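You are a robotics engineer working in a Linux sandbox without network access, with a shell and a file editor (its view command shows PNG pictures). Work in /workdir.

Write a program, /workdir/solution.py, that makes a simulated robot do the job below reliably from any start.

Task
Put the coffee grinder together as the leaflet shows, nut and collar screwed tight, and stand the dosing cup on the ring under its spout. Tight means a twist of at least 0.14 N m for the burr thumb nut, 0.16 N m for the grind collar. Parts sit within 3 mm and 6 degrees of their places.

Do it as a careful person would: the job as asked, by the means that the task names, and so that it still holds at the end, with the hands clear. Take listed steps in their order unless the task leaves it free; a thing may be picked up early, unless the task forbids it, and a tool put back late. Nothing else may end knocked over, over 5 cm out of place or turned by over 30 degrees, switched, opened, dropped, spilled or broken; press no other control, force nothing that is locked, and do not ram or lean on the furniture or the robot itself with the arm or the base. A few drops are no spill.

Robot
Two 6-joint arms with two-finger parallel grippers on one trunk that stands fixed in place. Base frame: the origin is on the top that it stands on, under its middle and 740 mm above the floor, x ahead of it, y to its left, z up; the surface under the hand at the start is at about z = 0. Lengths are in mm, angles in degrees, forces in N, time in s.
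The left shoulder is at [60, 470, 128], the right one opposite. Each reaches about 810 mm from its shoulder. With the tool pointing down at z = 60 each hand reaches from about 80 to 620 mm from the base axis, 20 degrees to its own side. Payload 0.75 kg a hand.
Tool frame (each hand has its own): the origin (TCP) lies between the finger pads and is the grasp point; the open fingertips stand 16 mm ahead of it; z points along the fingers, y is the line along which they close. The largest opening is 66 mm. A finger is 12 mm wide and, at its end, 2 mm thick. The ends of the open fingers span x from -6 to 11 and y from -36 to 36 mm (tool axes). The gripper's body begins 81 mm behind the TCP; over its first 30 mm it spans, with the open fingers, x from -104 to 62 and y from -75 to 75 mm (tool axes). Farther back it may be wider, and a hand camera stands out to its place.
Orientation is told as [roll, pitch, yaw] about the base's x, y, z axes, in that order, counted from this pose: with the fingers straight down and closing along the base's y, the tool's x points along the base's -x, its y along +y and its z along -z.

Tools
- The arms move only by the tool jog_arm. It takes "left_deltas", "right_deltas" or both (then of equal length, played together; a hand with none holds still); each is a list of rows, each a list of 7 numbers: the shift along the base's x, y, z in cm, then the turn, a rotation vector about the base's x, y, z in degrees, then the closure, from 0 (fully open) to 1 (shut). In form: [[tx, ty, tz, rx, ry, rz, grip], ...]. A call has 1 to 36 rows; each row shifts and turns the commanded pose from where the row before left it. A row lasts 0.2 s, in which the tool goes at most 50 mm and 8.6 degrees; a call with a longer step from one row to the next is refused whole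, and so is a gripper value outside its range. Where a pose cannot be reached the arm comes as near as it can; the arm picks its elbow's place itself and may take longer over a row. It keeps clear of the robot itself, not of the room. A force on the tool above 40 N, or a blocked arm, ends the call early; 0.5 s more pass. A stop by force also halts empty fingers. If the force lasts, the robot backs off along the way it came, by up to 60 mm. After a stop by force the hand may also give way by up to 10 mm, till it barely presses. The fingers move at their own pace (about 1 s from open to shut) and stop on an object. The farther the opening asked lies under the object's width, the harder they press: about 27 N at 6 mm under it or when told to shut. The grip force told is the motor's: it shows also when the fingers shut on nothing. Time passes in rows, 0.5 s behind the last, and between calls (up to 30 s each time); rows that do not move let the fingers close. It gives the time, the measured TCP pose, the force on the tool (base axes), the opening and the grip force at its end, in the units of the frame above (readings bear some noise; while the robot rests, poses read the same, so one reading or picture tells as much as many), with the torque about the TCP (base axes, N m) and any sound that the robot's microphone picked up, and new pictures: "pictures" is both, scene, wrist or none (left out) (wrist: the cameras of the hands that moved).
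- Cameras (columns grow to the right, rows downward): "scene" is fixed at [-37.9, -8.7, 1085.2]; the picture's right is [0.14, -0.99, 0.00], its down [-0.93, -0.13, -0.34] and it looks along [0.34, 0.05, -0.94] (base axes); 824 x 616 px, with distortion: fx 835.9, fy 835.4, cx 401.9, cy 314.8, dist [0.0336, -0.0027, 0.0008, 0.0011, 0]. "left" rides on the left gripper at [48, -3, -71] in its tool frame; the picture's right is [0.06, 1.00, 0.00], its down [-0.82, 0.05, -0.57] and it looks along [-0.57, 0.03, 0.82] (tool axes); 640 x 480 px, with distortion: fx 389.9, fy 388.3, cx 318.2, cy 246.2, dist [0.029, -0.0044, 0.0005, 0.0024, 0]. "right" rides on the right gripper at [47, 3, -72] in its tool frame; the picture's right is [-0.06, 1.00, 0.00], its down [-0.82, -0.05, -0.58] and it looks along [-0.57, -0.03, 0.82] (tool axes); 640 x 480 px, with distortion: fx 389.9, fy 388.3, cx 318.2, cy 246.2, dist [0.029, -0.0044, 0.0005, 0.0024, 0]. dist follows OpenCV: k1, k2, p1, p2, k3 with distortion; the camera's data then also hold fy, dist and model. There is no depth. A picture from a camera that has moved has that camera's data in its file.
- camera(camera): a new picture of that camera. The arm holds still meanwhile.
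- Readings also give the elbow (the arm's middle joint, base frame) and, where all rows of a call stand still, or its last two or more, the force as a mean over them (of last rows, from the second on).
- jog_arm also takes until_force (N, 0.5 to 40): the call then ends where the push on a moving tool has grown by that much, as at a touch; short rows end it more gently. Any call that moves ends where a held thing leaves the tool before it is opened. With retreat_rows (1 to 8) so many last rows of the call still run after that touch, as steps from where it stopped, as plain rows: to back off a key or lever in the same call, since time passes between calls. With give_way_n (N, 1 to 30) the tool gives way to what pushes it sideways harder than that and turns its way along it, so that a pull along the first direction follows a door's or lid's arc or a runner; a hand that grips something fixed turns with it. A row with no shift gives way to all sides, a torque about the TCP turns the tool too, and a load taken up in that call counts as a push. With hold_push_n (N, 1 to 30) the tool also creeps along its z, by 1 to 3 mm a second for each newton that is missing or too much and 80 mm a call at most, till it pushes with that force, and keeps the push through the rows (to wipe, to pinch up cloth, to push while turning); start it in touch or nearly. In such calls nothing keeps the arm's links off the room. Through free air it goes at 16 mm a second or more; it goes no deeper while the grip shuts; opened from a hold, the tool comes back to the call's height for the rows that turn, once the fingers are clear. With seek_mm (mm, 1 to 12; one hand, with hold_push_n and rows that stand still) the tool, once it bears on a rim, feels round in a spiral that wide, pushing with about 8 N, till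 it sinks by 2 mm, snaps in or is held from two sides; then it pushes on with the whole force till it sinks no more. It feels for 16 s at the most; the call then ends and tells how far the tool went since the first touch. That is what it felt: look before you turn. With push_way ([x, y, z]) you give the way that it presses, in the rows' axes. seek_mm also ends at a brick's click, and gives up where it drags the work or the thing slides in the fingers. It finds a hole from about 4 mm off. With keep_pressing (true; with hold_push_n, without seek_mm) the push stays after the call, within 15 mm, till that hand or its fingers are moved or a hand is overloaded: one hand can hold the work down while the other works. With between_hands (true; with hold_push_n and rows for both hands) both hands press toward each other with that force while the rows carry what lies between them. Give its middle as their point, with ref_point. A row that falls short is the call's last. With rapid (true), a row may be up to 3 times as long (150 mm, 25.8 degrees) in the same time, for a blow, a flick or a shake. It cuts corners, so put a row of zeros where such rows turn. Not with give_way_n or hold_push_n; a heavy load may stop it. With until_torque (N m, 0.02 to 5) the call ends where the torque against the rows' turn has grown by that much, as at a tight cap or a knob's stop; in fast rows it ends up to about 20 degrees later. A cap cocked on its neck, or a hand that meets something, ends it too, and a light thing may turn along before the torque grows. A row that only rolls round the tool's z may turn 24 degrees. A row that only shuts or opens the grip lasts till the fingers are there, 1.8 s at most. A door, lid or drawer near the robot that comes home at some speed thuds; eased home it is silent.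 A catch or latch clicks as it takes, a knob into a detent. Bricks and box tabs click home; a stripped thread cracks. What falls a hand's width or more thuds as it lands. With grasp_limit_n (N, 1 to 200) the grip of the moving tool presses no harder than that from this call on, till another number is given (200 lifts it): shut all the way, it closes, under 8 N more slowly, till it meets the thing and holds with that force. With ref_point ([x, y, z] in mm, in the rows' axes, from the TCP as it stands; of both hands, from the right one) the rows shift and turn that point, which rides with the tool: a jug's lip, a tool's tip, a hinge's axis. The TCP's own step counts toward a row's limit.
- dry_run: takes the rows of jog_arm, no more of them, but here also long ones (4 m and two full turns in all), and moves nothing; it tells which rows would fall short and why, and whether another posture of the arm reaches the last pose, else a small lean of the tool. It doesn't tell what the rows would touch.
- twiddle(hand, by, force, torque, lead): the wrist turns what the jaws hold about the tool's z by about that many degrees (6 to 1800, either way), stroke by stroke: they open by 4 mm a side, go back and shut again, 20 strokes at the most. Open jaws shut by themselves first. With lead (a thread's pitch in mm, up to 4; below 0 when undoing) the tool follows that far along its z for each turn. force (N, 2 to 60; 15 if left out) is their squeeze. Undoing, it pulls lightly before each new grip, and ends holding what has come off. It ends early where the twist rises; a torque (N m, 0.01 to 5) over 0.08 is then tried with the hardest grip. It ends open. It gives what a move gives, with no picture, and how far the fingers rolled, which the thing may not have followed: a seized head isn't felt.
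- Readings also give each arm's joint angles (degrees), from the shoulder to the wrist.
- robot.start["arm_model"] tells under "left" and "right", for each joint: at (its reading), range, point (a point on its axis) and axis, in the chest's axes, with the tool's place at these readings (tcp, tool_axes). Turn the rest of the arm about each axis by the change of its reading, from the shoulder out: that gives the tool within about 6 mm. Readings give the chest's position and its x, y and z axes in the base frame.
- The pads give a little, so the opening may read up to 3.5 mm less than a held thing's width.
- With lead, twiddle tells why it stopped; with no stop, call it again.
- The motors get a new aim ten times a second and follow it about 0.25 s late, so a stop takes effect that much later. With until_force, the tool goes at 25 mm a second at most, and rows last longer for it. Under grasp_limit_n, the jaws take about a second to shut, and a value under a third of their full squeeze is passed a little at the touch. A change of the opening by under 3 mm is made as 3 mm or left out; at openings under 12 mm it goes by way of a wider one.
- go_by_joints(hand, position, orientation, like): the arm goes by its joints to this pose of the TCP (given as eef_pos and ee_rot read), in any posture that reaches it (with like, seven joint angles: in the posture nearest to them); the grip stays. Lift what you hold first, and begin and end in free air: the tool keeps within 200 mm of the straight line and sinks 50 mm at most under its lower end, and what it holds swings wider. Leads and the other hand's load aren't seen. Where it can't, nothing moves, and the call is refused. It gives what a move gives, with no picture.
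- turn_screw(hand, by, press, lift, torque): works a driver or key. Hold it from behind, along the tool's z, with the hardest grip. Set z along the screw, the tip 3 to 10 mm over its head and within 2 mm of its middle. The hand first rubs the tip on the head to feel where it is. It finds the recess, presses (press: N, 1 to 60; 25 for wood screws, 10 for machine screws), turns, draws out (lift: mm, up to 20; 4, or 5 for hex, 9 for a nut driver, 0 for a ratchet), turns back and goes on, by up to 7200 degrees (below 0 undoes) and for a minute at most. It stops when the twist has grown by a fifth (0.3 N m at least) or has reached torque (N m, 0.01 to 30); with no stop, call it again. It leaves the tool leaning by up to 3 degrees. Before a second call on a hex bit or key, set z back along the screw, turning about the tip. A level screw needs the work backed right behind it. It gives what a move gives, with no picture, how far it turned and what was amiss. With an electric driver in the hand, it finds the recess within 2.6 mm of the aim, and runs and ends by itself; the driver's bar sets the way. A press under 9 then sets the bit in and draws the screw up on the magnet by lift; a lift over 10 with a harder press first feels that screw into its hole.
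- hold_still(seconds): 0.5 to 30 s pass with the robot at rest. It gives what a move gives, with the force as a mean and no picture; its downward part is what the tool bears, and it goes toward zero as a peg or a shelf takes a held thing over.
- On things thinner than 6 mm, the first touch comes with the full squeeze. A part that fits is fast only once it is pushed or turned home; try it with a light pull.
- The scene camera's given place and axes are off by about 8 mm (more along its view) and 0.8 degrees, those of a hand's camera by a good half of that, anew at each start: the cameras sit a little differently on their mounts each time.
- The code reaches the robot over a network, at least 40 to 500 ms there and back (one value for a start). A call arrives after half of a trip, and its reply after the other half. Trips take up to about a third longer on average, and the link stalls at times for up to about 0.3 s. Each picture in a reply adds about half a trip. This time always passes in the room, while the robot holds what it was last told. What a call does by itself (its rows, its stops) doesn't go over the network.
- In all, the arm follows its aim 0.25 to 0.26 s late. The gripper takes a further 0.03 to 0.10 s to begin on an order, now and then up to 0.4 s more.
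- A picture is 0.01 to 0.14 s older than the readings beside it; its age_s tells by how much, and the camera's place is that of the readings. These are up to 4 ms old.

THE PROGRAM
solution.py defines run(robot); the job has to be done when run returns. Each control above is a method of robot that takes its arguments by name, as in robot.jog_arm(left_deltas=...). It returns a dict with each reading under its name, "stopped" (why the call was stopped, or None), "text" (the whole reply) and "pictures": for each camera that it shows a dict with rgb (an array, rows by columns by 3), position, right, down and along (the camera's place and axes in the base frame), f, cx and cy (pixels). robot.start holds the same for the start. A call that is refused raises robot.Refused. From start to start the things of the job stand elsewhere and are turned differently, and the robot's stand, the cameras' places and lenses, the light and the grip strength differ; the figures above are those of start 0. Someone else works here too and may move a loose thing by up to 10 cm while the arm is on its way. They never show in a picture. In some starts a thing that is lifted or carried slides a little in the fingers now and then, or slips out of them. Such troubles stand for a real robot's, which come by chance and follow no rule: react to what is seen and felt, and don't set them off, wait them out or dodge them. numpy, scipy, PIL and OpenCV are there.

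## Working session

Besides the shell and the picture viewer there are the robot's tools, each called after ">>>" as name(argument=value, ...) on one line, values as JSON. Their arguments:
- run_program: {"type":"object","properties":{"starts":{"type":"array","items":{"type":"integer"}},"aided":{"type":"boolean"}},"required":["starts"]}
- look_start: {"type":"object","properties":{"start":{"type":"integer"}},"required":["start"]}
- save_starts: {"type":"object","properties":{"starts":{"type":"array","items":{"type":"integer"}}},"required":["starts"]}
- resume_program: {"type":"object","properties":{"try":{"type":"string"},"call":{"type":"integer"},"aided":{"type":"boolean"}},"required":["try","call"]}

Start 0 reads:
t: 0.0
left_eef_pos: [281.7, 72.0, 268.4]
left_ee_rot: [0.6, 0.3, 0.0]
left_force: [0.7, -0.9, 0.0]
left_ft_torque: [0.03, 0.05, 0.01]
left_width: 66.0
left_gripper_force: 0.0
left_joint angles: [60.9, 22.7, 0.0, 50.6, 0.0, 107.4, 60.9]
left_elbow: [142.9, 320.9, 381.9]
right_eef_pos: [313.6, -165.0, 269.5]
right_ee_rot: [-0.5, 0.4, 0.1]
right_force: [-0.3, -0.4, 0.3]
right_ft_torque: [0.02, 0.02, 0.0]
right_width: 66.0
right_gripper_force: 0.0
right_joint angles: [50.3, 8.5, 0.0, 71.3, 0.0, 100.8, 50.1]
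right_elbow: [126.1, -391.0, 416.0]
chest position: [-0.1, 0.0, 127.9]
chest axes: [[1.0, 0.0004, 0.0], [-0.0004, 1.0, 0.0], [0.0, 0.0, 1.0]]
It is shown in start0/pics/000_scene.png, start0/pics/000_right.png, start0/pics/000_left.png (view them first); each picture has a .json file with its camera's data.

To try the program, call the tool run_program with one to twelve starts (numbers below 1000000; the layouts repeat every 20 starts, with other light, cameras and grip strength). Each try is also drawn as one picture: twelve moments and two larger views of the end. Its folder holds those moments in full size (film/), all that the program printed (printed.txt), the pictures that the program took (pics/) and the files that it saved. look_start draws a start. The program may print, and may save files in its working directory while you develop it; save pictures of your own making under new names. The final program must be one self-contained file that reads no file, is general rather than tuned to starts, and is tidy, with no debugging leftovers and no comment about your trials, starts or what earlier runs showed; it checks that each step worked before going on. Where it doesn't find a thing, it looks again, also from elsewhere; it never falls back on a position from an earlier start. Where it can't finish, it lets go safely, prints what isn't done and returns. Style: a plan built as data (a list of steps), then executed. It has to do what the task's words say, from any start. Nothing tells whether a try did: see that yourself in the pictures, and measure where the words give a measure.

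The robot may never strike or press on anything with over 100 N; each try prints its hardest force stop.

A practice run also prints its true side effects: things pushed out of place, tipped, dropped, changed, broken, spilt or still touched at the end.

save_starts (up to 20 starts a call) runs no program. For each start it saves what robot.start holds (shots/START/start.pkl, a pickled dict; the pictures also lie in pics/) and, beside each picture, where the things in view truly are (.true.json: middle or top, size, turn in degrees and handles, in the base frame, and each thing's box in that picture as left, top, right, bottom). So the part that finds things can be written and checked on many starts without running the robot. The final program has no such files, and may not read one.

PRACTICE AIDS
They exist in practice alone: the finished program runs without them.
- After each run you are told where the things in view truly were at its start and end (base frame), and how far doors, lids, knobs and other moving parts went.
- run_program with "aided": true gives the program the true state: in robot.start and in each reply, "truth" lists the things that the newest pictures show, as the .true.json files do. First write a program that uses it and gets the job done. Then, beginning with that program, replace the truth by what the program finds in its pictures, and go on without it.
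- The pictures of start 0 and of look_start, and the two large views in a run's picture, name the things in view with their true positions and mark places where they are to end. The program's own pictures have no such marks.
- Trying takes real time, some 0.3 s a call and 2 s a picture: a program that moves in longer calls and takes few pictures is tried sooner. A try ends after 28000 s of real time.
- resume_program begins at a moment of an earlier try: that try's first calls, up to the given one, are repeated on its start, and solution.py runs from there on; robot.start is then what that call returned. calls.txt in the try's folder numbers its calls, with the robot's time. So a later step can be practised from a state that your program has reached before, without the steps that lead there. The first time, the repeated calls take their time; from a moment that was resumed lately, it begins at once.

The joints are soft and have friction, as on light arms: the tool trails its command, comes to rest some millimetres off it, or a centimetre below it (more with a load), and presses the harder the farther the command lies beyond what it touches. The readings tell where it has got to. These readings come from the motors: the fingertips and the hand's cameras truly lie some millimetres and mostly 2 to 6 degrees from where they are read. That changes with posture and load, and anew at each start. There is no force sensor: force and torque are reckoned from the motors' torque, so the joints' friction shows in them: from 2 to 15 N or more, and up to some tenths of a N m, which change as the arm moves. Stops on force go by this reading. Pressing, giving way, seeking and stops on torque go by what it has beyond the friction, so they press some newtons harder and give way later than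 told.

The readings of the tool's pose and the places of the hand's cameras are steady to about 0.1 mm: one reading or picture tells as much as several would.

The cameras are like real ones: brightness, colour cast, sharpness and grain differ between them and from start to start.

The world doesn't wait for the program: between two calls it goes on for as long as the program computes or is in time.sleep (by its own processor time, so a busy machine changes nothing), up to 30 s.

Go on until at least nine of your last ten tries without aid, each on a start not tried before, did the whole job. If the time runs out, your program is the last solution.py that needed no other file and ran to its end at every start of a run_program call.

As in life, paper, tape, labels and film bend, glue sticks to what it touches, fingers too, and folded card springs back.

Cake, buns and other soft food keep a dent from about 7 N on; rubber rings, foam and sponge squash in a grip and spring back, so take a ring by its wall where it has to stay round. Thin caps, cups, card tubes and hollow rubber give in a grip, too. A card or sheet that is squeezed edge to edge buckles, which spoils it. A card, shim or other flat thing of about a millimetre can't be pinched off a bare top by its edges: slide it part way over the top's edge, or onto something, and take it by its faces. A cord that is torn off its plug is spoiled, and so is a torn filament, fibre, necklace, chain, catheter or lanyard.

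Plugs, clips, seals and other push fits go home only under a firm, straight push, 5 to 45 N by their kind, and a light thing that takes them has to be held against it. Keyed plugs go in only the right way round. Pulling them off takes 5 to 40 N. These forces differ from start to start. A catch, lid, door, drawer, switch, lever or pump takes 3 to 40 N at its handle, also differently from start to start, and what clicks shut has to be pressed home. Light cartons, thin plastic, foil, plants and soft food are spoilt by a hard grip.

```bash
cd /workdir; ls -laR . | head -50; cat start0/pics/*.json; nproc; free -g; python3 -V; pip list 2>/dev/null
```

```text
.:
total 16
drwxr-xr-x  4 agent agent 4096 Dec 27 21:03 .
drwxr-xr-x 22 root  root  4096 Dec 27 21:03 ..
drwxr-xr-x  2 agent agent 4096 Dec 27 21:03 pics
drwxr-xr-x  3 agent agent 4096 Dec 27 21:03 start0

./pics:
total 8
drwxr-xr-x 2 agent agent 4096 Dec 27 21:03 .
drwxr-xr-x 4 agent agent 4096 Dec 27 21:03 ..

./start0:
total 12
drwxr-xr-x 3 agent agent 4096 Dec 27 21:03 .
drwxr-xr-x 4 agent agent 4096 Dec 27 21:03 ..
drwxr-xr-x 2 agent agent 4096 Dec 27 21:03 pics

./start0/pics:
total 1524
drwxr-xr-x 2 agent agent   4096 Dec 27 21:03 .
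drwxr-xr-x 3 agent agent   4096 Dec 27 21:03 ..
-rw-r--r-- 1 agent agent    270 Jan  1  1970 000_left.json
-rw-r--r-- 1 agent agent 464886 Jan  1  1970 000_left.png
-rw-r--r-- 1 agent agent    274 Jan  1  1970 000_right.json
-rw-r--r-- 1 agent agent 416609 Jan  1  1970 000_right.png
-rw-r--r-- 1 agent agent    273 Jan  1  1970 000_scene.json
-rw-r--r-- 1 agent agent 653986 Jan  1  1970 000_scene.png
{"position": [234.3, 67.9, 341.2], "right": [-0.0601, 0.9981, 0.0112], "down": [0.8197, 0.043, 0.5711], "along": [0.5696, 0.0435, -0.8208], "f": 389.9, "cx": 318.2, "cy": 246.2, "fy": 388.3, "dist": [0.029, -0.0044, 0.0005, 0.0024, 0], "model": "radial", "age_s": 0.036}{"position": [266.7, -162.1, 341.4], "right": [0.0571, 0.9983, -0.008], "down": [0.8204, -0.0423, 0.5702], "along": [0.5689, -0.0391, -0.8215], "f": 389.9, "cx": 318.2, "cy": 246.2, "fy": 388.3, "dist": [0.029, -0.0044, 0.0005, 0.0024, 0], "model": "radial", "age_s": 0.022}{"position": [-37.9, -8.7, 1085.2], "right": [0.1359, -0.9907, 0.0], "down": [-0.9312, -0.1277, -0.3413], "along": [0.3381, 0.0464, -0.9399], "f": 835.9, "cx": 401.9, "cy": 314.8, "fy": 835.4, "dist": [0.0336, -0.0027, 0.0008, 0.0011, 0], "model": "radial", "age_s": 0.091}2
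               total        used        free      shared  buff/cache   available
Mem:               3           0           3           0           0           3
Swap:              0           0           0
Python 3.13.15
```

View /workdir/start0/pics/000_scene.png

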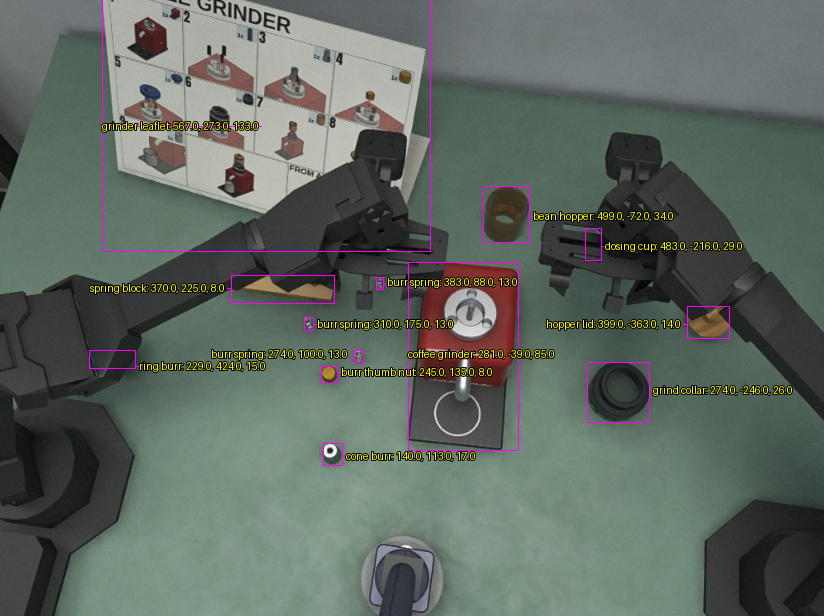

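View /workdir/start0/pics/000_right.png

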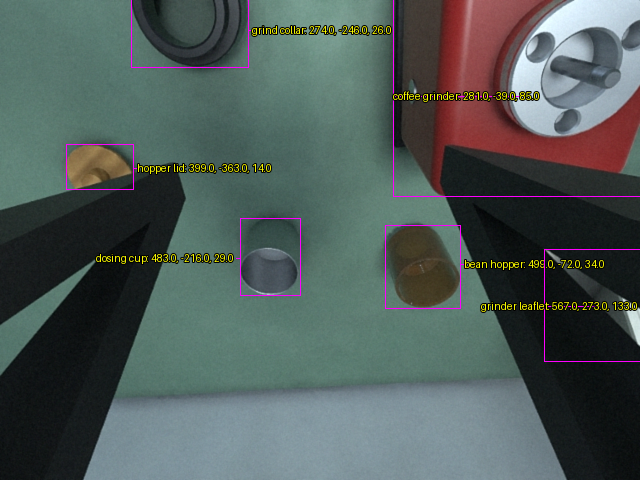

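View /workdir/start0/pics/000_left.png

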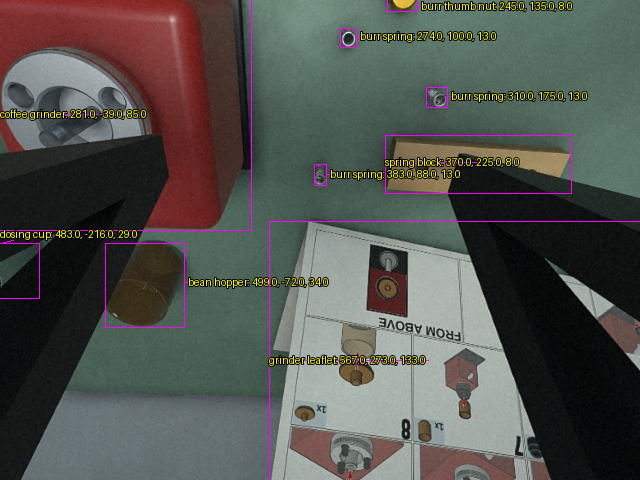

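>>> save_starts(starts=[0,1,2,3,4,5,6,7,8,9,10,11,12,13,14,15,16,17,18,19])

```text
shots/0: start.pkl, pics/000_scene.true.json, pics/000_right.true.json, pics/000_left.true.json
shots/1: start.pkl, pics/000_scene.true.json, pics/000_right.true.json, pics/000_left.true.json
shots/2: start.pkl, pics/000_scene.true.json, pics/000_right.true.json, pics/000_left.true.json
shots/3: start.pkl, pics/000_scene.true.json, pics/000_right.true.json, pics/000_left.true.json
shots/4: start.pkl, pics/000_scene.true.json, pics/000_right.true.json, pics/000_left.true.json
shots/5: start.pkl, pics/000_scene.true.json, pics/000_right.true.json, pics/000_left.true.json
shots/6: start.pkl, pics/000_scene.true.json, pics/000_right.true.json, pics/000_left.true.json
shots/7: start.pkl, pics/000_scene.true.json, pics/000_right.true.json, pics/000_left.true.json
shots/8: start.pkl, pics/000_scene.true.json, pics/000_right.true.json, pics/000_left.true.json
shots/9: start.pkl, pics/000_scene.true.json, pics/000_right.true.json, pics/000_left.true.json
shots/10: start.pkl, pics/000_scene.true.json, pics/000_right.true.json, pics/000_left.true.json
shots/11: start.pkl, pics/000_scene.true.json, pics/000_right.true.json, pics/000_left.true.json
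shots/12: start.pkl, pics/000_scene.true.json, pics/000_right.true.json, pics/000_left.true.json
shots/13: start.pkl, pics/000_scene.true.json, pics/000_right.true.json, pics/000_left.true.json
shots/14: start.pkl, pics/000_scene.true.json, pics/000_right.true.json, pics/000_left.true.json
shots/15: start.pkl, pics/000_scene.true.json, pics/000_right.true.json, pics/000_left.true.json
shots/16: start.pkl, pics/000_scene.true.json, pics/000_right.true.json, pics/000_left.true.json
shots/17: start.pkl, pics/000_scene.true.json, pics/000_right.true.json, pics/000_left.true.json
shots/18: start.pkl, pics/000_scene.true.json, pics/000_right.true.json, pics/000_left.true.json
shots/19: start.pkl, pics/000_scene.true.json, pics/000_right.true.json, pics/000_left.true.json
```

```bash
cd /workdir; python3 -c "
import numpy, scipy, PIL, cv2
print(numpy.__version__, scipy.__version__, PIL.__version__, cv2.__version__)"; ls; ls -R shots | head -30; python3 -c "import matplotlib" ; python3 -c "import sklearn"; python3 -c "import torch"; which gcc g++ cc
```

```text
2.3.5 1.16.1 12.3.0 4.12.0
pics
shots
start0
shots:
0
1
10
11
12
13
14
15
16
17
18
19
2
3
4
5
6
7
8
9

shots/0:
pics
start.pkl

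shots/0/pics:
000_left.json
000_left.png
000_left.true.jsonTraceback (most recent call last):
  File "<string>", line 1, in <module>
    import matplotlib
ModuleNotFoundError: No module named 'matplotlib'
Traceback (most recent call last):
  File "<string>", line 1, in <module>
    import sklearn
ModuleNotFoundError: No module named 'sklearn'
Traceback (most recent call last):
  File "<string>", line 1, in <module>
    import torch
ModuleNotFoundError: No module named 'torch'
which: no gcc in (/usr/local/sbin:/usr/local/bin:/usr/sbin:/usr/bin:/sbin:/bin)
which: no g++ in (/usr/local/sbin:/usr/local/bin:/usr/sbin:/usr/bin:/sbin:/bin)
which: no cc in (/usr/local/sbin:/usr/local/bin:/usr/sbin:/usr/bin:/sbin:/bin)
```

```bash
cd /workdir; cat shots/0/pics/000_scene.true.json; echo; cat shots/0/pics/000_right.true.json; echo; python3 -c "
import pickle
s=pickle.load(open('shots/0/start.pkl','rb'))
for k,v in s.items():
    if k=='pictures':
        for c,p in v.items(): print(c,{a:(b if a!='rgb' else b.shape) for a,b in p.items()})
    else: print(k,':',v)
"
python3 -c "
import cv2, numpy as np
for g in range(4):
    ims=[cv2.imread(f'shots/{i}/pics/000_scene.png') for i in range(g*5,g*5+5)]
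    ims.append(np.zeros_like(ims[0]))
    for i,im in enumerate(ims[:5]): cv2.putText(im,str(g*5+i),(10,600),0,1,(0,255,255),2)
    m=np.vstack([np.hstack(ims[0:2]),np.hstack(ims[2:4]),np.hstack(ims[4:6])])
    cv2.imwrite(f'pics/m{g}.png',m)
"
```

```text
{"time_s": 0.0, "things": [{"name": "coffee grinder", "centre": [281.0, -39.0, 85.0], "size": [124.0, 214.0, 170.0], "yaw": -88.0, "tilt": 0, "foot_top_z": [0.0, 170.0], "box": [408, 262, 518, 450]}, {"name": "burr spring", "centre": [383.0, 88.0, 13.0], "size": [10.0, 10.0, 26.0], "yaw": 110.0, "tilt": 0, "foot_top_z": [0.0, 26.0], "box": [376, 277, 383, 289]}, {"name": "burr spring", "centre": [274.0, 100.0, 13.0], "size": [10.0, 10.0, 26.0], "yaw": 157.0, "tilt": 0, "foot_top_z": [0.0, 26.0], "box": [354, 350, 363, 362]}, {"name": "burr spring", "centre": [310.0, 175.0, 13.0], "size": [10.0, 10.0, 26.0], "yaw": 147.0, "tilt": 0, "foot_top_z": [0.0, 26.0], "box": [304, 317, 313, 330]}, {"name": "cone burr", "centre": [140.0, 113.0, 17.0], "size": [26.0, 26.0, 34.0], "yaw": 33.0, "tilt": 0, "foot_top_z": [0.0, 34.0], "box": [323, 443, 342, 465]}, {"name": "ring burr", "centre": [229.0, 424.0, 15.0], "size": [58.0, 58.0, 30.0], "yaw": -87.0, "tilt": 0, "foot_top_z": [0.0, 30.0], "box": [89, 350, 135, 368]}, {"name": "bean hopper", "centre": [499.0, -72.0, 34.0], "size": [58.0, 58.0, 68.0], "yaw": 159.0, "tilt": 0, "foot_top_z": [0.0, 68.0], "box": [483, 186, 529, 242]}, {"name": "hopper lid", "centre": [399.0, -363.0, 14.0], "size": [58.0, 58.0, 28.0], "yaw": 127.0, "tilt": 0, "foot_top_z": [0.0, 28.0], "box": [687, 306, 729, 338]}, {"name": "dosing cup", "centre": [483.0, -216.0, 29.0], "size": [54.0, 54.0, 58.0], "yaw": 134.0, "tilt": 0, "foot_top_z": [0.0, 58.0], "box": [585, 228, 601, 260]}, {"name": "burr thumb nut",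 "centre": [245.0, 135.0, 8.0], "size": [20.0, 20.0, 15.0], "yaw": -128.0, "tilt": 0, "foot_top_z": [0.0, 15.0], "box": [321, 366, 337, 383]}, {"name": "grind collar", "centre": [274.0, -246.0, 26.0], "size": [73.0, 73.0, 52.0], "yaw": -84.0, "tilt": 0, "foot_top_z": [0.0, 52.0], "box": [587, 362, 649, 422]}, {"name": "spring block", "centre": [370.0, 225.0, 8.0], "size": [150.0, 44.0, 16.0], "yaw": -90.0, "tilt": 0, "foot_top_z": [0.0, 16.0], "box": [231, 275, 334, 303]}, {"name": "grinder leaflet", "centre": [567.0, 273.0, 133.0], "size": [420.0, 193.0, 265.0], "yaw": -100.0, "tilt": 0, "foot_top_z": [0.0, 265.0], "box": [102, -4, 430, 251]}]}
{"time_s": 0.0, "things": [{"name": "coffee grinder", "centre": [281.0, -39.0, 85.0], "size": [124.0, 214.0, 170.0], "yaw": -88.0, "tilt": 0, "foot_top_z": [0.0, 170.0], "box": [393, -5, 656, 196]}, {"name": "burr spring", "centre": [383.0, 88.0, 13.0], "size": [10.0, 10.0, 26.0], "yaw": 110.0, "tilt": 0, "foot_top_z": [0.0, 26.0]}, {"name": "burr spring", "centre": [274.0, 100.0, 13.0], "size": [10.0, 10.0, 26.0], "yaw": 157.0, "tilt": 0, "foot_top_z": [0.0, 26.0]}, {"name": "burr spring", "centre": [310.0, 175.0, 13.0], "size": [10.0, 10.0, 26.0], "yaw": 147.0, "tilt": 0, "foot_top_z": [0.0, 26.0]}, {"name": "cone burr", "centre": [140.0, 113.0, 17.0], "size": [26.0, 26.0, 34.0], "yaw": 33.0, "tilt": 0, "foot_top_z": [0.0, 34.0]}, {"name": "ring burr", "centre": [229.0, 424.0, 15.0], "size": [58.0, 58.0, 30.0], "yaw": -87.0, "tilt": 0, "foot_top_z": [0.0, 30.0]}, {"name": "bean hopper", "centre": [499.0, -72.0, 34.0], "size": [58.0, 58.0, 68.0], "yaw": 159.0, "tilt": 0, "foot_top_z": [0.0, 68.0], "box": [385, 225, 460, 308]}, {"name": "hopper lid", "centre": [399.0, -363.0, 14.0], "size": [58.0, 58.0, 28.0], "yaw": 127.0, "tilt":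 0, "foot_top_z": [0.0, 28.0], "box": [66, 144, 133, 189]}, {"name": "dosing cup", "centre": [483.0, -216.0, 29.0], "size": [54.0, 54.0, 58.0], "yaw": 134.0, "tilt": 0, "foot_top_z": [0.0, 58.0], "box": [240, 218, 300, 295]}, {"name": "burr thumb nut", "centre": [245.0, 135.0, 8.0], "size": [20.0, 20.0, 15.0], "yaw": -128.0, "tilt": 0, "foot_top_z": [0.0, 15.0]}, {"name": "grind collar", "centre": [274.0, -246.0, 26.0], "size": [73.0, 73.0, 52.0], "yaw": -84.0, "tilt": 0, "foot_top_z": [0.0, 52.0], "box": [131, -1, 248, 67]}, {"name": "spring block", "centre": [370.0, 225.0, 8.0], "size": [150.0, 44.0, 16.0], "yaw": -90.0, "tilt": 0, "foot_top_z": [0.0, 16.0]}, {"name": "grinder leaflet", "centre": [567.0, 273.0, 133.0], "size": [420.0, 193.0, 265.0], "yaw": -100.0, "tilt": 0, "foot_top_z": [0.0, 265.0], "box": [544, 249, 654, 361]}]}
stopped : None
text : t: 0.0
left_eef_pos: [281.7, 72.0, 268.4]
left_ee_rot: [0.6, 0.3, 0.0]
left_force: [0.7, -0.9, 0.0]
left_ft_torque: [0.03, 0.05, 0.01]
left_width: 66.0
left_gripper_force: 0.0
left_joint angles: [60.9, 22.7, 0.0, 50.6, 0.0, 107.4, 60.9]
left_elbow: [142.9, 320.9, 381.9]
right_eef_pos: [313.6, -165.0, 269.5]
right_ee_rot: [-0.5, 0.4, 0.1]
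right_force: [-0.3, -0.4, 0.3]
right_ft_torque: [0.02, 0.02, 0.0]
right_width: 66.0
right_gripper_force: 0.0
right_joint angles: [50.3, 8.5, 0.0, 71.3, 0.0, 100.8, 50.1]
right_elbow: [126.1, -391.0, 416.0]
chest position: [-0.1, 0.0, 127.9]
chest axes: [[1.0, 0.0004, 0.0], [-0.0004, 1.0, 0.0], [0.0, 0.0, 1.0]]
t : 0.0
left_eef_pos : [281.7, 72.0, 268.4]
left_ee_rot : [0.6, 0.3, 0.0]
left_force : [0.7, -0.9, 0.0]
left_ft_torque : [0.03, 0.05, 0.01]
left_width : 66.0
left_gripper_force : 0.0
left_joint angles : [60.9, 22.7, 0.0, 50.6, 0.0, 107.4, 60.9]
left_elbow : [142.9, 320.9, 381.9]
right_eef_pos : [313.6, -165.0, 269.5]
right_ee_rot : [-0.5, 0.4, 0.1]
right_force : [-0.3, -0.4, 0.3]
right_ft_torque : [0.02, 0.02, 0.0]
right_width : 66.0
right_gripper_force : 0.0
right_joint angles : [50.3, 8.5, 0.0, 71.3, 0.0, 100.8, 50.1]
right_elbow : [126.1, -391.0, 416.0]
chest position : [-0.1, 0.0, 127.9]
chest axes : [[1.0, 0.0004, 0.0], [-0.0004, 1.0, 0.0], [0.0, 0.0, 1.0]]
scene {'position': array([ -37.9,   -8.7, 1085.2]), 'right': array([ 0.1359, -0.9907,  0.    ]), 'down': array([-0.9312, -0.1277, -0.3413]), 'along': array([ 0.3381,  0.0464, -0.9399]), 'f': 835.9, 'cx': 401.9, 'cy': 314.8, 'fy': 835.4, 'dist': array([ 0.0336, -0.0027,  0.0008,  0.0011,  0.    ]), 'model': 'radial', 'age_s': 0.091, 'rgb': (616, 824, 3)}
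right {'position': array([ 266.7, -162.1,  341.4]), 'right': array([ 0.0571,  0.9983, -0.008 ]), 'down': array([ 0.8204, -0.0423,  0.5702]), 'along': array([ 0.5689, -0.0391, -0.8215]), 'f': 389.9, 'cx': 318.2, 'cy': 246.2, 'fy': 388.3, 'dist': array([ 0.029 , -0.0044,  0.0005,  0.0024,  0.    ]), 'model': 'radial', 'age_s': 0.022, 'rgb': (480, 640, 3)}
left {'position': array([234.3,  67.9, 341.2]), 'right': array([-0.0601,  0.9981,  0.0112]), 'down': array([0.8197, 0.043 , 0.5711]), 'along': array([ 0.5696,  0.0435, -0.8208]), 'f': 389.9, 'cx': 318.2, 'cy': 246.2, 'fy': 388.3, 'dist': array([ 0.029 , -0.0044,  0.0005,  0.0024,  0.    ]), 'model': 'radial', 'age_s': 0.036, 'rgb': (480, 640, 3)}
arm_model : {'left': {'at': [60.9, 22.69, 0.0, 50.6, 0.02, 107.39, 60.85], 'range': [[-175.0, 175.0], [-104.0, 70.0], [0.0, 0.0], [2.0, 178.0], [-175.0, 175.0], [-105.0, 126.0], [-175.0, 175.0]], 'point': [[60.0, 470.0, -48.0], [60.0, 470.0, 0.0], [60.0, 470.0, 0.0], [143.0, 320.9, 253.9], [236.2, 153.5, 311.4], [282.7, 69.8, 340.1], [282.1, 70.9, 235.4]], 'axis': [[0.0, 0.0, -1.0], [0.8738, 0.4864, 0.0], [0.0, 0.0, 0.0], [0.8738, 0.4864, 0.0], [-0.4658, 0.8369, -0.2875], [0.8738, 0.4863, -0.0004], [0.0061, -0.0102, 0.9999]], 'slides': [False, False, False, False, False, False, False], 'tcp': [281.6, 71.9, 140.4], 'tool_axes': [[-1.0, 0.0001, 0.0053], [0.0001, 0.9999, 0.0102], [-0.0053, 0.0102, -0.9999]]}, 'right': {'at': [50.26, 8.51, 0.0, 71.29, 0.0, 100.83, 50.11], 'range': [[-175.0, 175.0], [-104.0, 70.0], [0.0, 0.0], [2.0, 178.0], [-175.0, 175.0], [-105.0, 126.0], [-175.0, 175.0]], 'point': [[60.0, -470.0, -48.0], [60.0, -470.0, 0.0], [60.0, -470.0, 0.0], [126.0, -390.6, 287.9], [251.9, -239.2, 323.4], [314.8, -163.6, 341.1], [314.1, -164.5, 236.3]], 'axis': [[0.0, 0.0, 1.0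], [-0.7689, 0.6394, 0.0], [0.0, 0.0, 0.0], [-0.7689, 0.6394, 0.0], [0.6293, 0.7567, 0.1772], [-0.7689, 0.6394, 0.0], [-0.007, -0.0084, -0.9999]], 'slides': [False, False, False, False, False, False, False], 'tcp': [313.5, -165.2, 141.4], 'tool_axes': [[-1.0, -0.0018, 0.0062], [-0.0018, 1.0, -0.0084], [-0.0062, -0.0084, -0.9999]]}}
```

View /workdir/pics/m0.png

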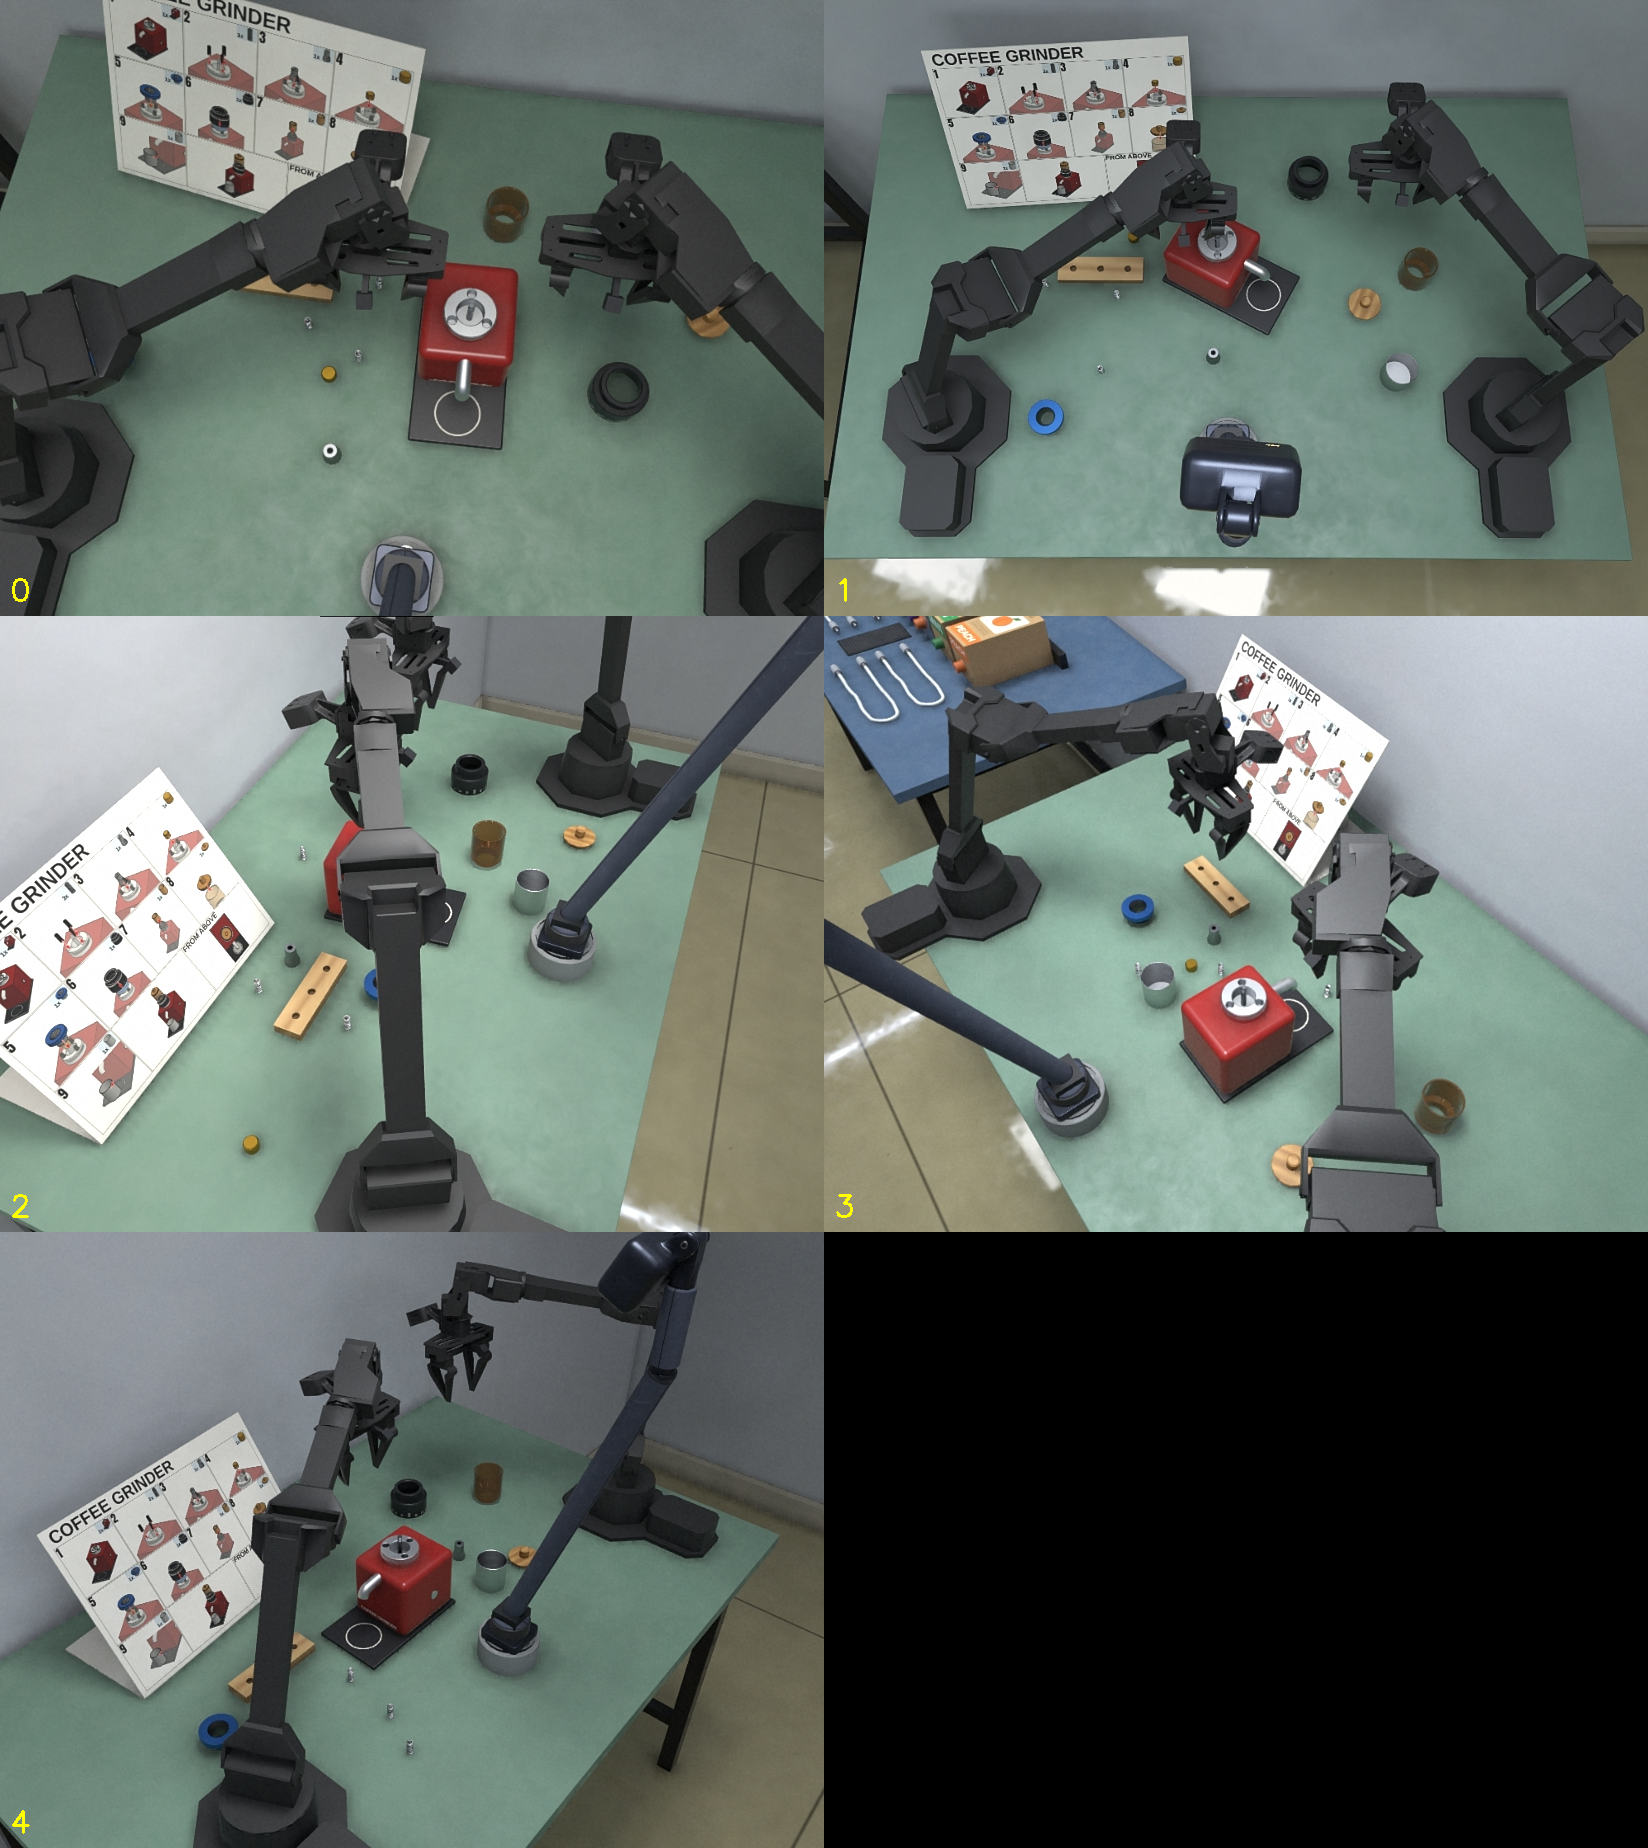

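View /workdir/pics/m1.png

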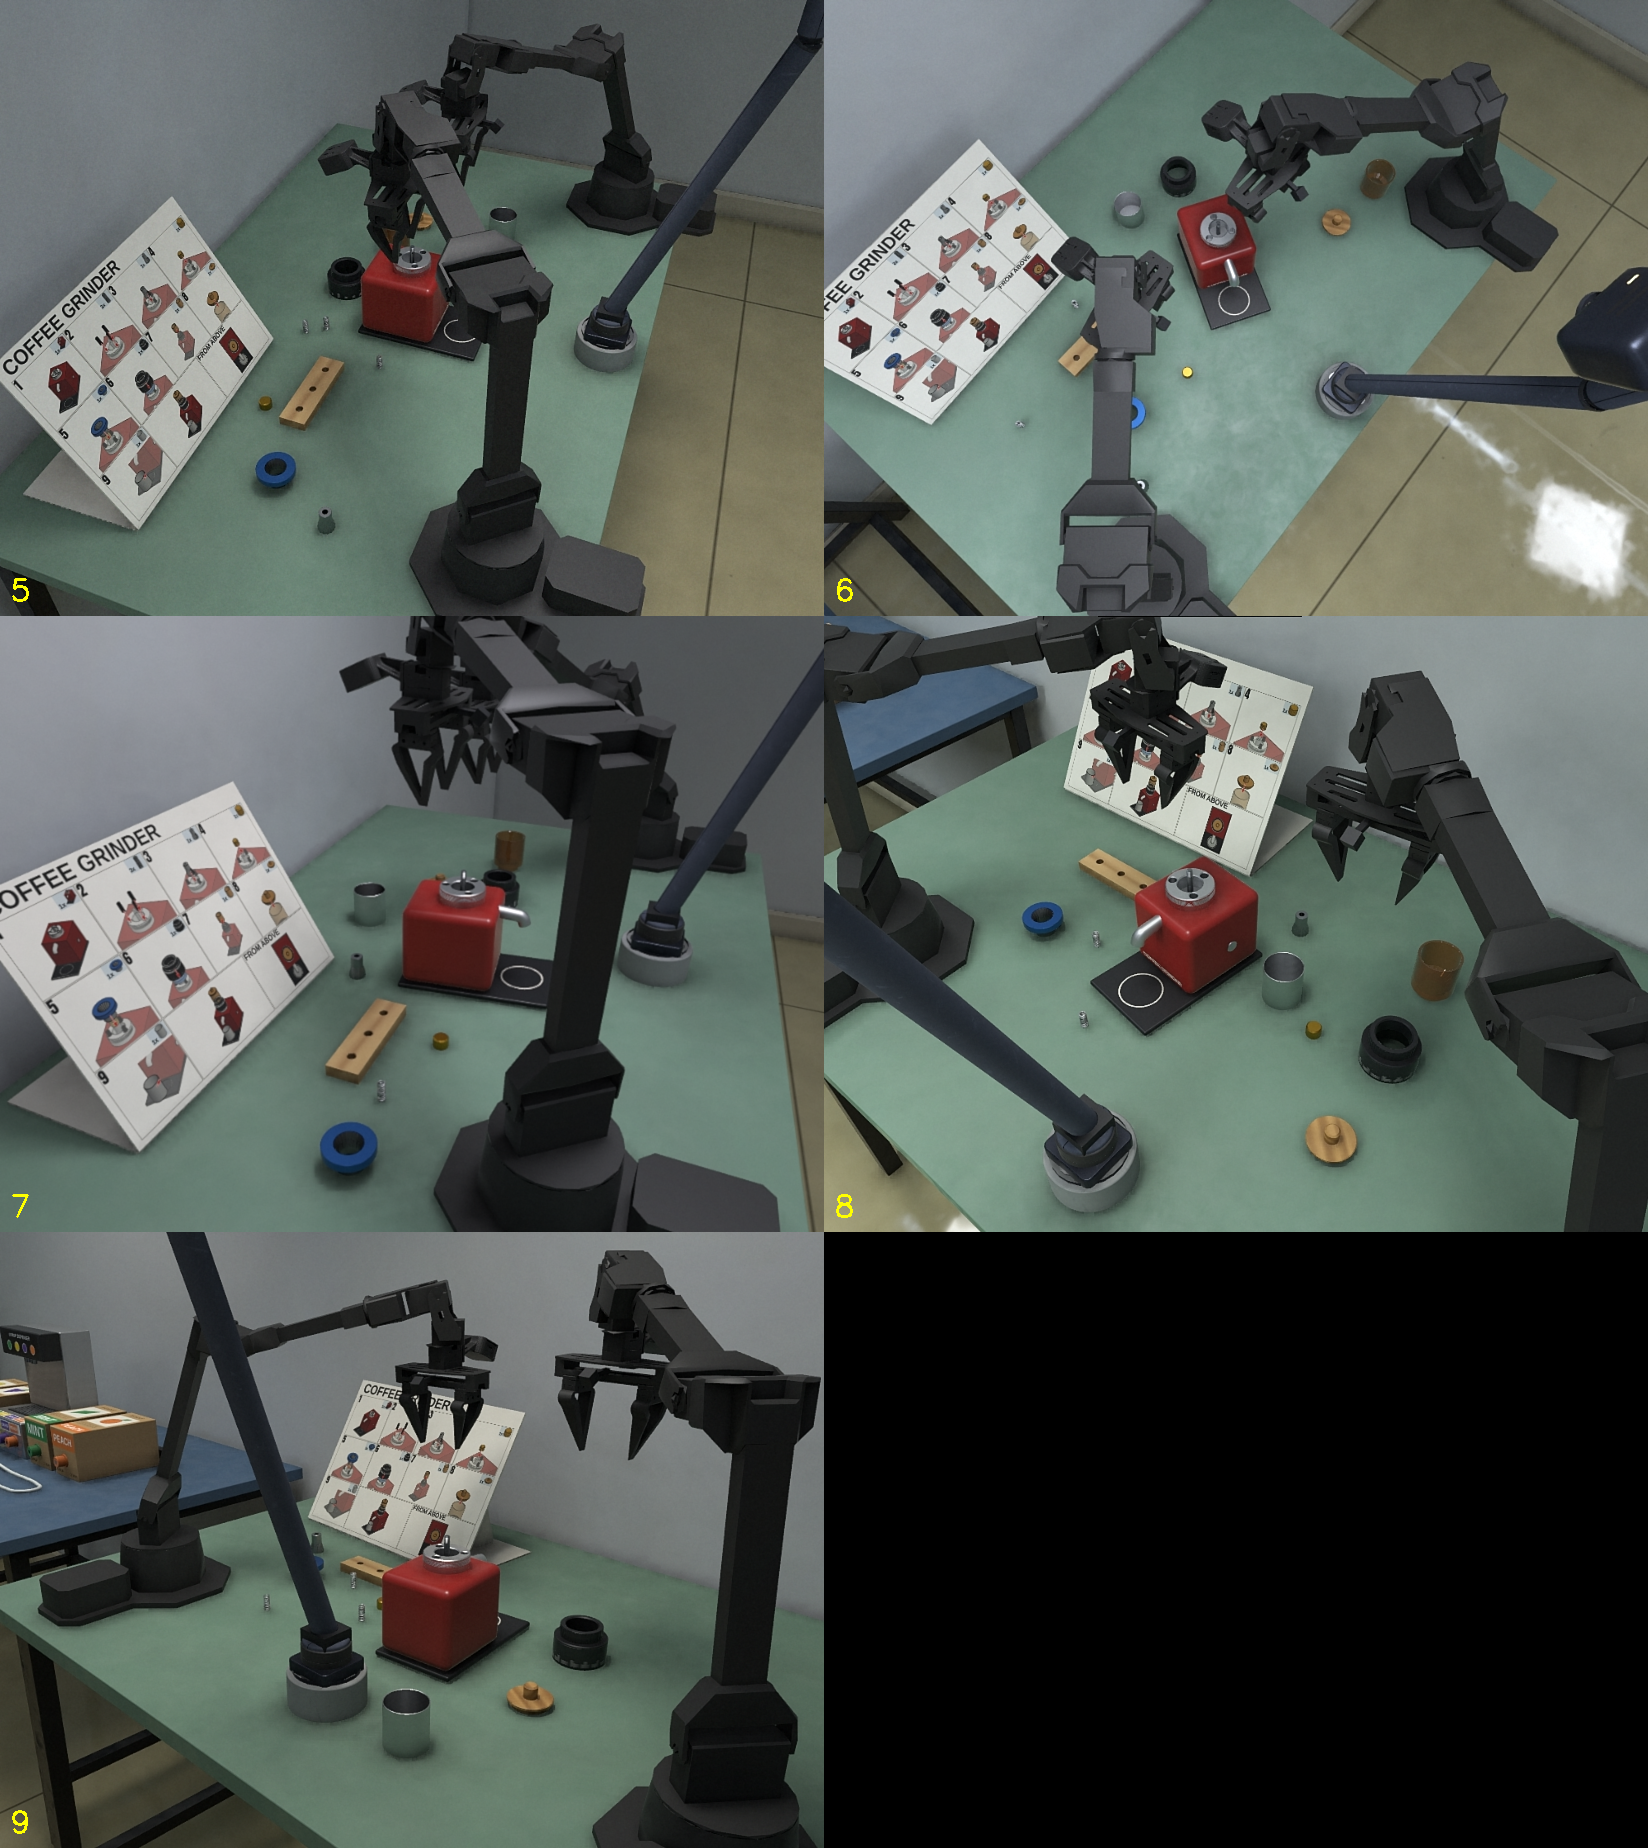

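```bash
cd /workdir; python3 -c "
import json,pickle,numpy as np
for i in range(20):
    s=pickle.load(open(f'shots/{i}/start.pkl','rb'))
    T={}
    for c in ['scene','left','right']:
        for t in json.load(open(f'shots/{i}/pics/000_{c}.true.json'))['things']:
            T[(t['name'],tuple(t['centre']))]=t
    p=s['pictures']['scene']
    print(i,'cam',p['position'],p['f'],p['rgb'].shape,'wf',s['pictures']['left']['f'],'L',s['left_eef_pos'],'R',s['right_eef_pos'], 'sh', s['arm_model']['left']['point'][1], s['arm_model']['right']['point'][1])
    print('   ',' '.join(f\"{k[0].split()[-1][:4]}({k[1][0]:.0f},{k[1][1]:.0f}{',%d'%t['yaw'] if k[0] in('coffee grinder','spring block','grinder leaflet') else ''})\" for k,t in T.items()))
    print('   ', set((k[0],tuple(t['size']),t['tilt']) for k,t in T.items())-(S0 if i else set()))
    if i==0: S0=set((k[0],tuple(t['size']),t['tilt']) for k,t in T.items())
"
```

```text
0 cam [ -37.9   -8.7 1085.2] 835.9 (616, 824, 3) wf 389.9 L [281.7, 72.0, 268.4] R [313.6, -165.0, 269.5] sh [60.0, 470.0, 0.0] [60.0, -470.0, 0.0]
    grin(281,-39,-88) spri(383,88) spri(274,100) spri(310,175) burr(140,113) burr(229,424) hopp(499,-72) lid(399,-363) cup(483,-216) nut(245,135) coll(274,-246) bloc(370,225,-90) leaf(567,273,-100)
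    {('bean hopper', (58.0, 58.0, 68.0), 0), ('grinder leaflet', (420.0, 193.0, 265.0), 0), ('ring burr', (58.0, 58.0, 30.0), 0), ('grind collar', (73.0, 73.0, 52.0), 0), ('cone burr', (26.0, 26.0, 34.0), 0), ('burr spring', (10.0, 10.0, 26.0), 0), ('spring block', (150.0, 44.0, 16.0), 0), ('coffee grinder', (124.0, 214.0, 170.0), 0), ('hopper lid', (58.0, 58.0, 28.0), 0), ('dosing cup', (54.0, 54.0, 58.0), 0), ('burr thumb nut', (20.0, 20.0, 15.0), 0)}
1 cam [-210.1   10.7 1407.2] 835.9 (616, 824, 3) wf 389.9 L [282.9, 66.9, 269.0] R [342.5, -240.8, 271.1] sh [60.0, 470.0, 0.0] [60.0, -470.0, 0.0]
    grin(305,-6,-28) spri(294,322) spri(272,194) spri(136,216) burr(161,25) burr(52,301) hopp(313,-330) lid(258,-241) cup(130,-288) nut(384,170) coll(498,-146) bloc(320,225,-90) leaf(551,272,-86)
    set()
2 cam [-56.2 750.9 867.3] 708.7 (616, 824, 3) wf 389.9 L [282.2, 68.0, 269.0] R [311.4, -169.2, 269.9] sh [60.0, 470.0, 0.0] [60.0, -470.0, 0.0]
    grin(280,3,-84) spri(400,246) spri(247,252) spri(483,-44) burr(382,175) burr(224,176) hopp(180,-171) lid(41,-290) cup(78,-93) nut(278,465) coll(284,-370) bloc(320,225,-90) leaf(547,327,-91)
    set()
3 cam [ -75.8 -488.   953.3] 684.1 (616, 824, 3) wf 389.9 L [335.3, 116.2, 269.6] R [293.5, -198.3, 297.2] sh [60.0, 470.0, 0.0] [60.0, -470.0, 0.0]
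    grin(284,-73,89) spri(201,146) spri(313,63) spri(427,-77) burr(346,128) burr(268,253) hopp(408,-328) lid(198,-262) cup(206,87) nut(279,102) coll(515,-58) bloc(420,225,-90) leaf(656,334,-92)
    set()
4 cam [-486.7  831.4 1010.2] 835.9 (616, 824, 3) wf 389.9 L [286.4, 46.9, 269.0] R [322.7, -266.8, 270.8] sh [60.0, 470.0, 0.0] [60.0, -470.0, 0.0]
    grin(201,65,179) spri(-5,256) spri(61,224) spri(157,210) burr(213,-146) burr(224,423) hopp(284,-333) lid(115,-217) cup(123,-122) coll(385,-203) leaf(494,249,-84) bloc(270,275,-90)
    set()
5 cam [ -66.  1118.7  983.6] 835.9 (616, 824, 3) wf 389.9 L [294.2, 197.6, 291.7] R [284.3, -60.8, 268.8] sh [60.0, 470.0, 0.0] [60.0, -470.0, 0.0]
    grin(307,47,-89) spri(470,117) spri(501,139) spri(344,175) burr(291,498) burr(393,451) hopp(443,-147) lid(433,-254) cup(259,-266) nut(480,325) coll(484,-3) bloc(420,275,-90) leaf(632,393,-88)
    set()
6 cam [  42.8  305.2 1124.4] 615.9 (616, 824, 3) wf 389.9 L [303.1, 184.1, 270.2] R [277.6, -85.0, 305.8] sh [60.0, 470.0, 0.0] [60.0, -470.0, 0.0]
    grin(326,-40,-120) spri(453,124) spri(411,427) spri(497,199) burr(171,366) burr(272,285) hopp(210,-383) lid(220,-270) cup(547,-11) nut(244,159) coll(527,-135) bloc(420,225,-90) leaf(644,327,-86)
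    set()
7 cam [ 17.2 939.8 550.3] 668.1 (616, 824, 3) wf 389.9 L [284.5, 212.0, 313.2] R [288.4, -32.6, 268.3] sh [60.0, 470.0, 0.0] [60.0, -470.0, 0.0]
    grin(236,122,-83) spri(351,1) spri(263,412) burr(403,187) burr(255,509) hopp(296,-283) lid(390,-142) cup(459,21) nut(232,294) coll(274,-130) bloc(320,325,-90) leaf(555,370,-91)
    set()
8 cam [-213.3 -360.5  756.7] 731.6 (616, 824, 3) wf 389.9 L [304.7, 181.1, 268.6] R [334.3, -117.8, 267.5] sh [60.0, 470.0, 0.0] [60.0, -470.0, 0.0]
    grin(281,126,-99) spri(131,157) spri(420,255) spri(245,251) burr(455,39) burr(219,335) hopp(473,-166) lid(192,-186) cup(336,-13) nut(310,-83) coll(335,-178) bloc(370,325,-90) leaf(592,385,-88)
    set()
9 cam [-593.3 -695.1  555.3] 835.9 (616, 824, 3) wf 389.9 L [335.2, 116.1, 268.8] R [302.3, -185.6, 313.0] sh [60.0, 470.0, 0.0] [60.0, -470.0, 0.0]
    grin(235,-11,95) spri(112,265) spri(265,232) spri(189,134) burr(331,399) burr(238,317) hopp(233,-412) lid(171,-186) cup(-2,-136) nut(243,142) coll(318,-165) bloc(320,225,-90) leaf(517,329,-94)
    set()
10 cam [-183.8 -173.  1467.8] 835.9 (616, 824, 3) wf 389.9 L [287.7, 42.4, 268.5] R [340.4, -242.6, 269.9] sh [60.0, 470.0, 0.0] [60.0, -470.0, 0.0]
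    grin(362,50,-90) spri(541,65) spri(389,-56) spri(348,169) burr(178,98) burr(400,471) hopp(192,-174) lid(338,-152) cup(366,-334) nut(474,247) coll(508,-82) bloc(420,275,-90)
    set()
11 cam [  34.   196.8 1124.4] 835.9 (616, 824, 3) wf 389.9 L [303.4, 183.8, 270.1] R [276.4, -88.9, 299.3] sh [60.0, 470.0, 0.0] [60.0, -470.0, 0.0]
    grin(325,116,92) spri(180,73) spri(297,227) spri(447,217) burr(193,280) burr(290,296) hopp(444,-182) lid(503,40) cup(170,-30) nut(59,298) coll(330,-195) bloc(370,275,-90) leaf(606,360,-92)
    set()
12 cam [-276.8 1041.3  924.7] 835.9 (616, 824, 3) wf 389.9 L [339.4, 102.9, 268.3] R [314.0, -164.3, 268.8] sh [60.0, 470.0, 0.0] [60.0, -470.0, 0.0]
    grin(232,35,-90) spri(384,141) spri(428,269) spri(415,374) burr(67,40) burr(217,256) hopp(169,-86) lid(476,6) cup(250,-265) nut(39,147) coll(444,-263) bloc(320,275,-90) leaf(554,323,-92)
    set()
13 cam [  77.1 1170.9  834.6] 835.9 (616, 824, 3) wf 389.9 L [313.5, 165.2, 269.9] R [327.4, -135.6, 269.5] sh [60.0, 470.0, 0.0] [60.0, -470.0, 0.0]
    grin(502,-21,72) spri(326,189) spri(236,234) spri(254,299) burr(434,367) burr(266,133) hopp(453,-193) lid(422,-311) cup(279,-88) nut(352,4) coll(197,-240) bloc(420,225,-90) leaf(650,307,-94)
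    set()
14 cam [-407.6  817.1 1123.8] 835.9 (616, 824, 3) wf 389.9 L [329.1, 131.8, 268.8] R [321.5, -148.7, 270.1] sh [60.0, 470.0, 0.0] [60.0, -470.0, 0.0]
    grin(488,-73,130) spri(293,129) spri(501,285) spri(350,194) burr(511,359) burr(132,289) hopp(486,-375) lid(537,-248) cup(130,-211) nut(259,50) coll(198,-90) bloc(420,225,-90) leaf(648,343,-92)
    set()
15 cam [-162.   618.8  827.9] 721.9 (616, 824, 3) wf 389.9 L [396.7, 470.5, 265.8] R [375.9, -308.1, 270.3] sh [60.0, 470.0, 0.0] [60.0, -470.0, 0.0]
    grin(241,-151,-75) spri(342,125) burr(170,169) burr(458,37) hopp(462,-235) lid(230,-304) cup(427,-135) nut(351,1) coll(335,-365) leaf(579,310,-91) bloc(420,175,-90)
    set()
16 cam [-25.8 993.2 479.7] 662.8 (616, 824, 3) wf 389.9 L [286.9, 42.8, 268.9] R [279.3, -217.2, 300.3] sh [60.0, 470.0, 0.0] [60.0, -470.0, 0.0]
    grin(219,111,-18) spri(400,-85) spri(385,198) spri(493,115) burr(394,362) hopp(120,-278) lid(633,-78) cup(419,-151) nut(453,14) coll(395,-283) bloc(420,225,-90)
    set()
17 cam [  55.3 -478.5  895.1] 650.0 (616, 824, 3) wf 389.9 L [269.8, 109.0, 300.9] R [305.0, -180.5, 270.5] sh [60.0, 470.0, 0.0] [60.0, -470.0, 0.0]
    grin(433,-40,12) spri(357,222) spri(466,166) spri(264,103) burr(388,332) burr(252,418) hopp(366,-218) lid(253,-57) cup(603,-169) nut(311,198) coll(373,-345) bloc(420,225,-90)
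    set()
18 cam [  45.9 1122.5 1037.7] 835.9 (616, 824, 3) wf 389.9 L [299.6, 189.7, 271.2] R [288.8, -34.2, 268.2] sh [60.0, 470.0, 0.0] [60.0, -470.0, 0.0]
    grin(244,27,95) spri(501,349) spri(311,249) spri(363,333) burr(166,280) burr(238,490) hopp(477,-161) lid(239,-226) cup(432,118) nut(477,253) coll(477,-2) bloc(420,325,-90) leaf(644,367,-94)
    set()
19 cam [161.2 802.4 781.3] 656.2 (616, 824, 3) wf 389.9 L [316.7, 159.5, 270.5] R [285.1, -55.7, 268.6] sh [60.0, 470.0, 0.0] [60.0, -470.0, 0.0]
    grin(282,87,-85) spri(345,356) spri(418,136) spri(423,92) burr(242,415) burr(315,272) hopp(501,-270) lid(356,-147) cup(242,-89) nut(495,185) coll(492,-70) bloc(420,275,-90) leaf(643,306,-88)
    set()
```

```bash
cd /workdir; python3 -c "
import cv2, numpy as np
a=cv2.imread('shots/0/pics/000_scene.png')[0:230,90:440]
a=cv2.resize(a,None,fx=3.5,fy=3.5,interpolation=cv2.INTER_CUBIC)
cv2.imwrite('pics/leaf.png',a)
"
```

```text
(no output)
```

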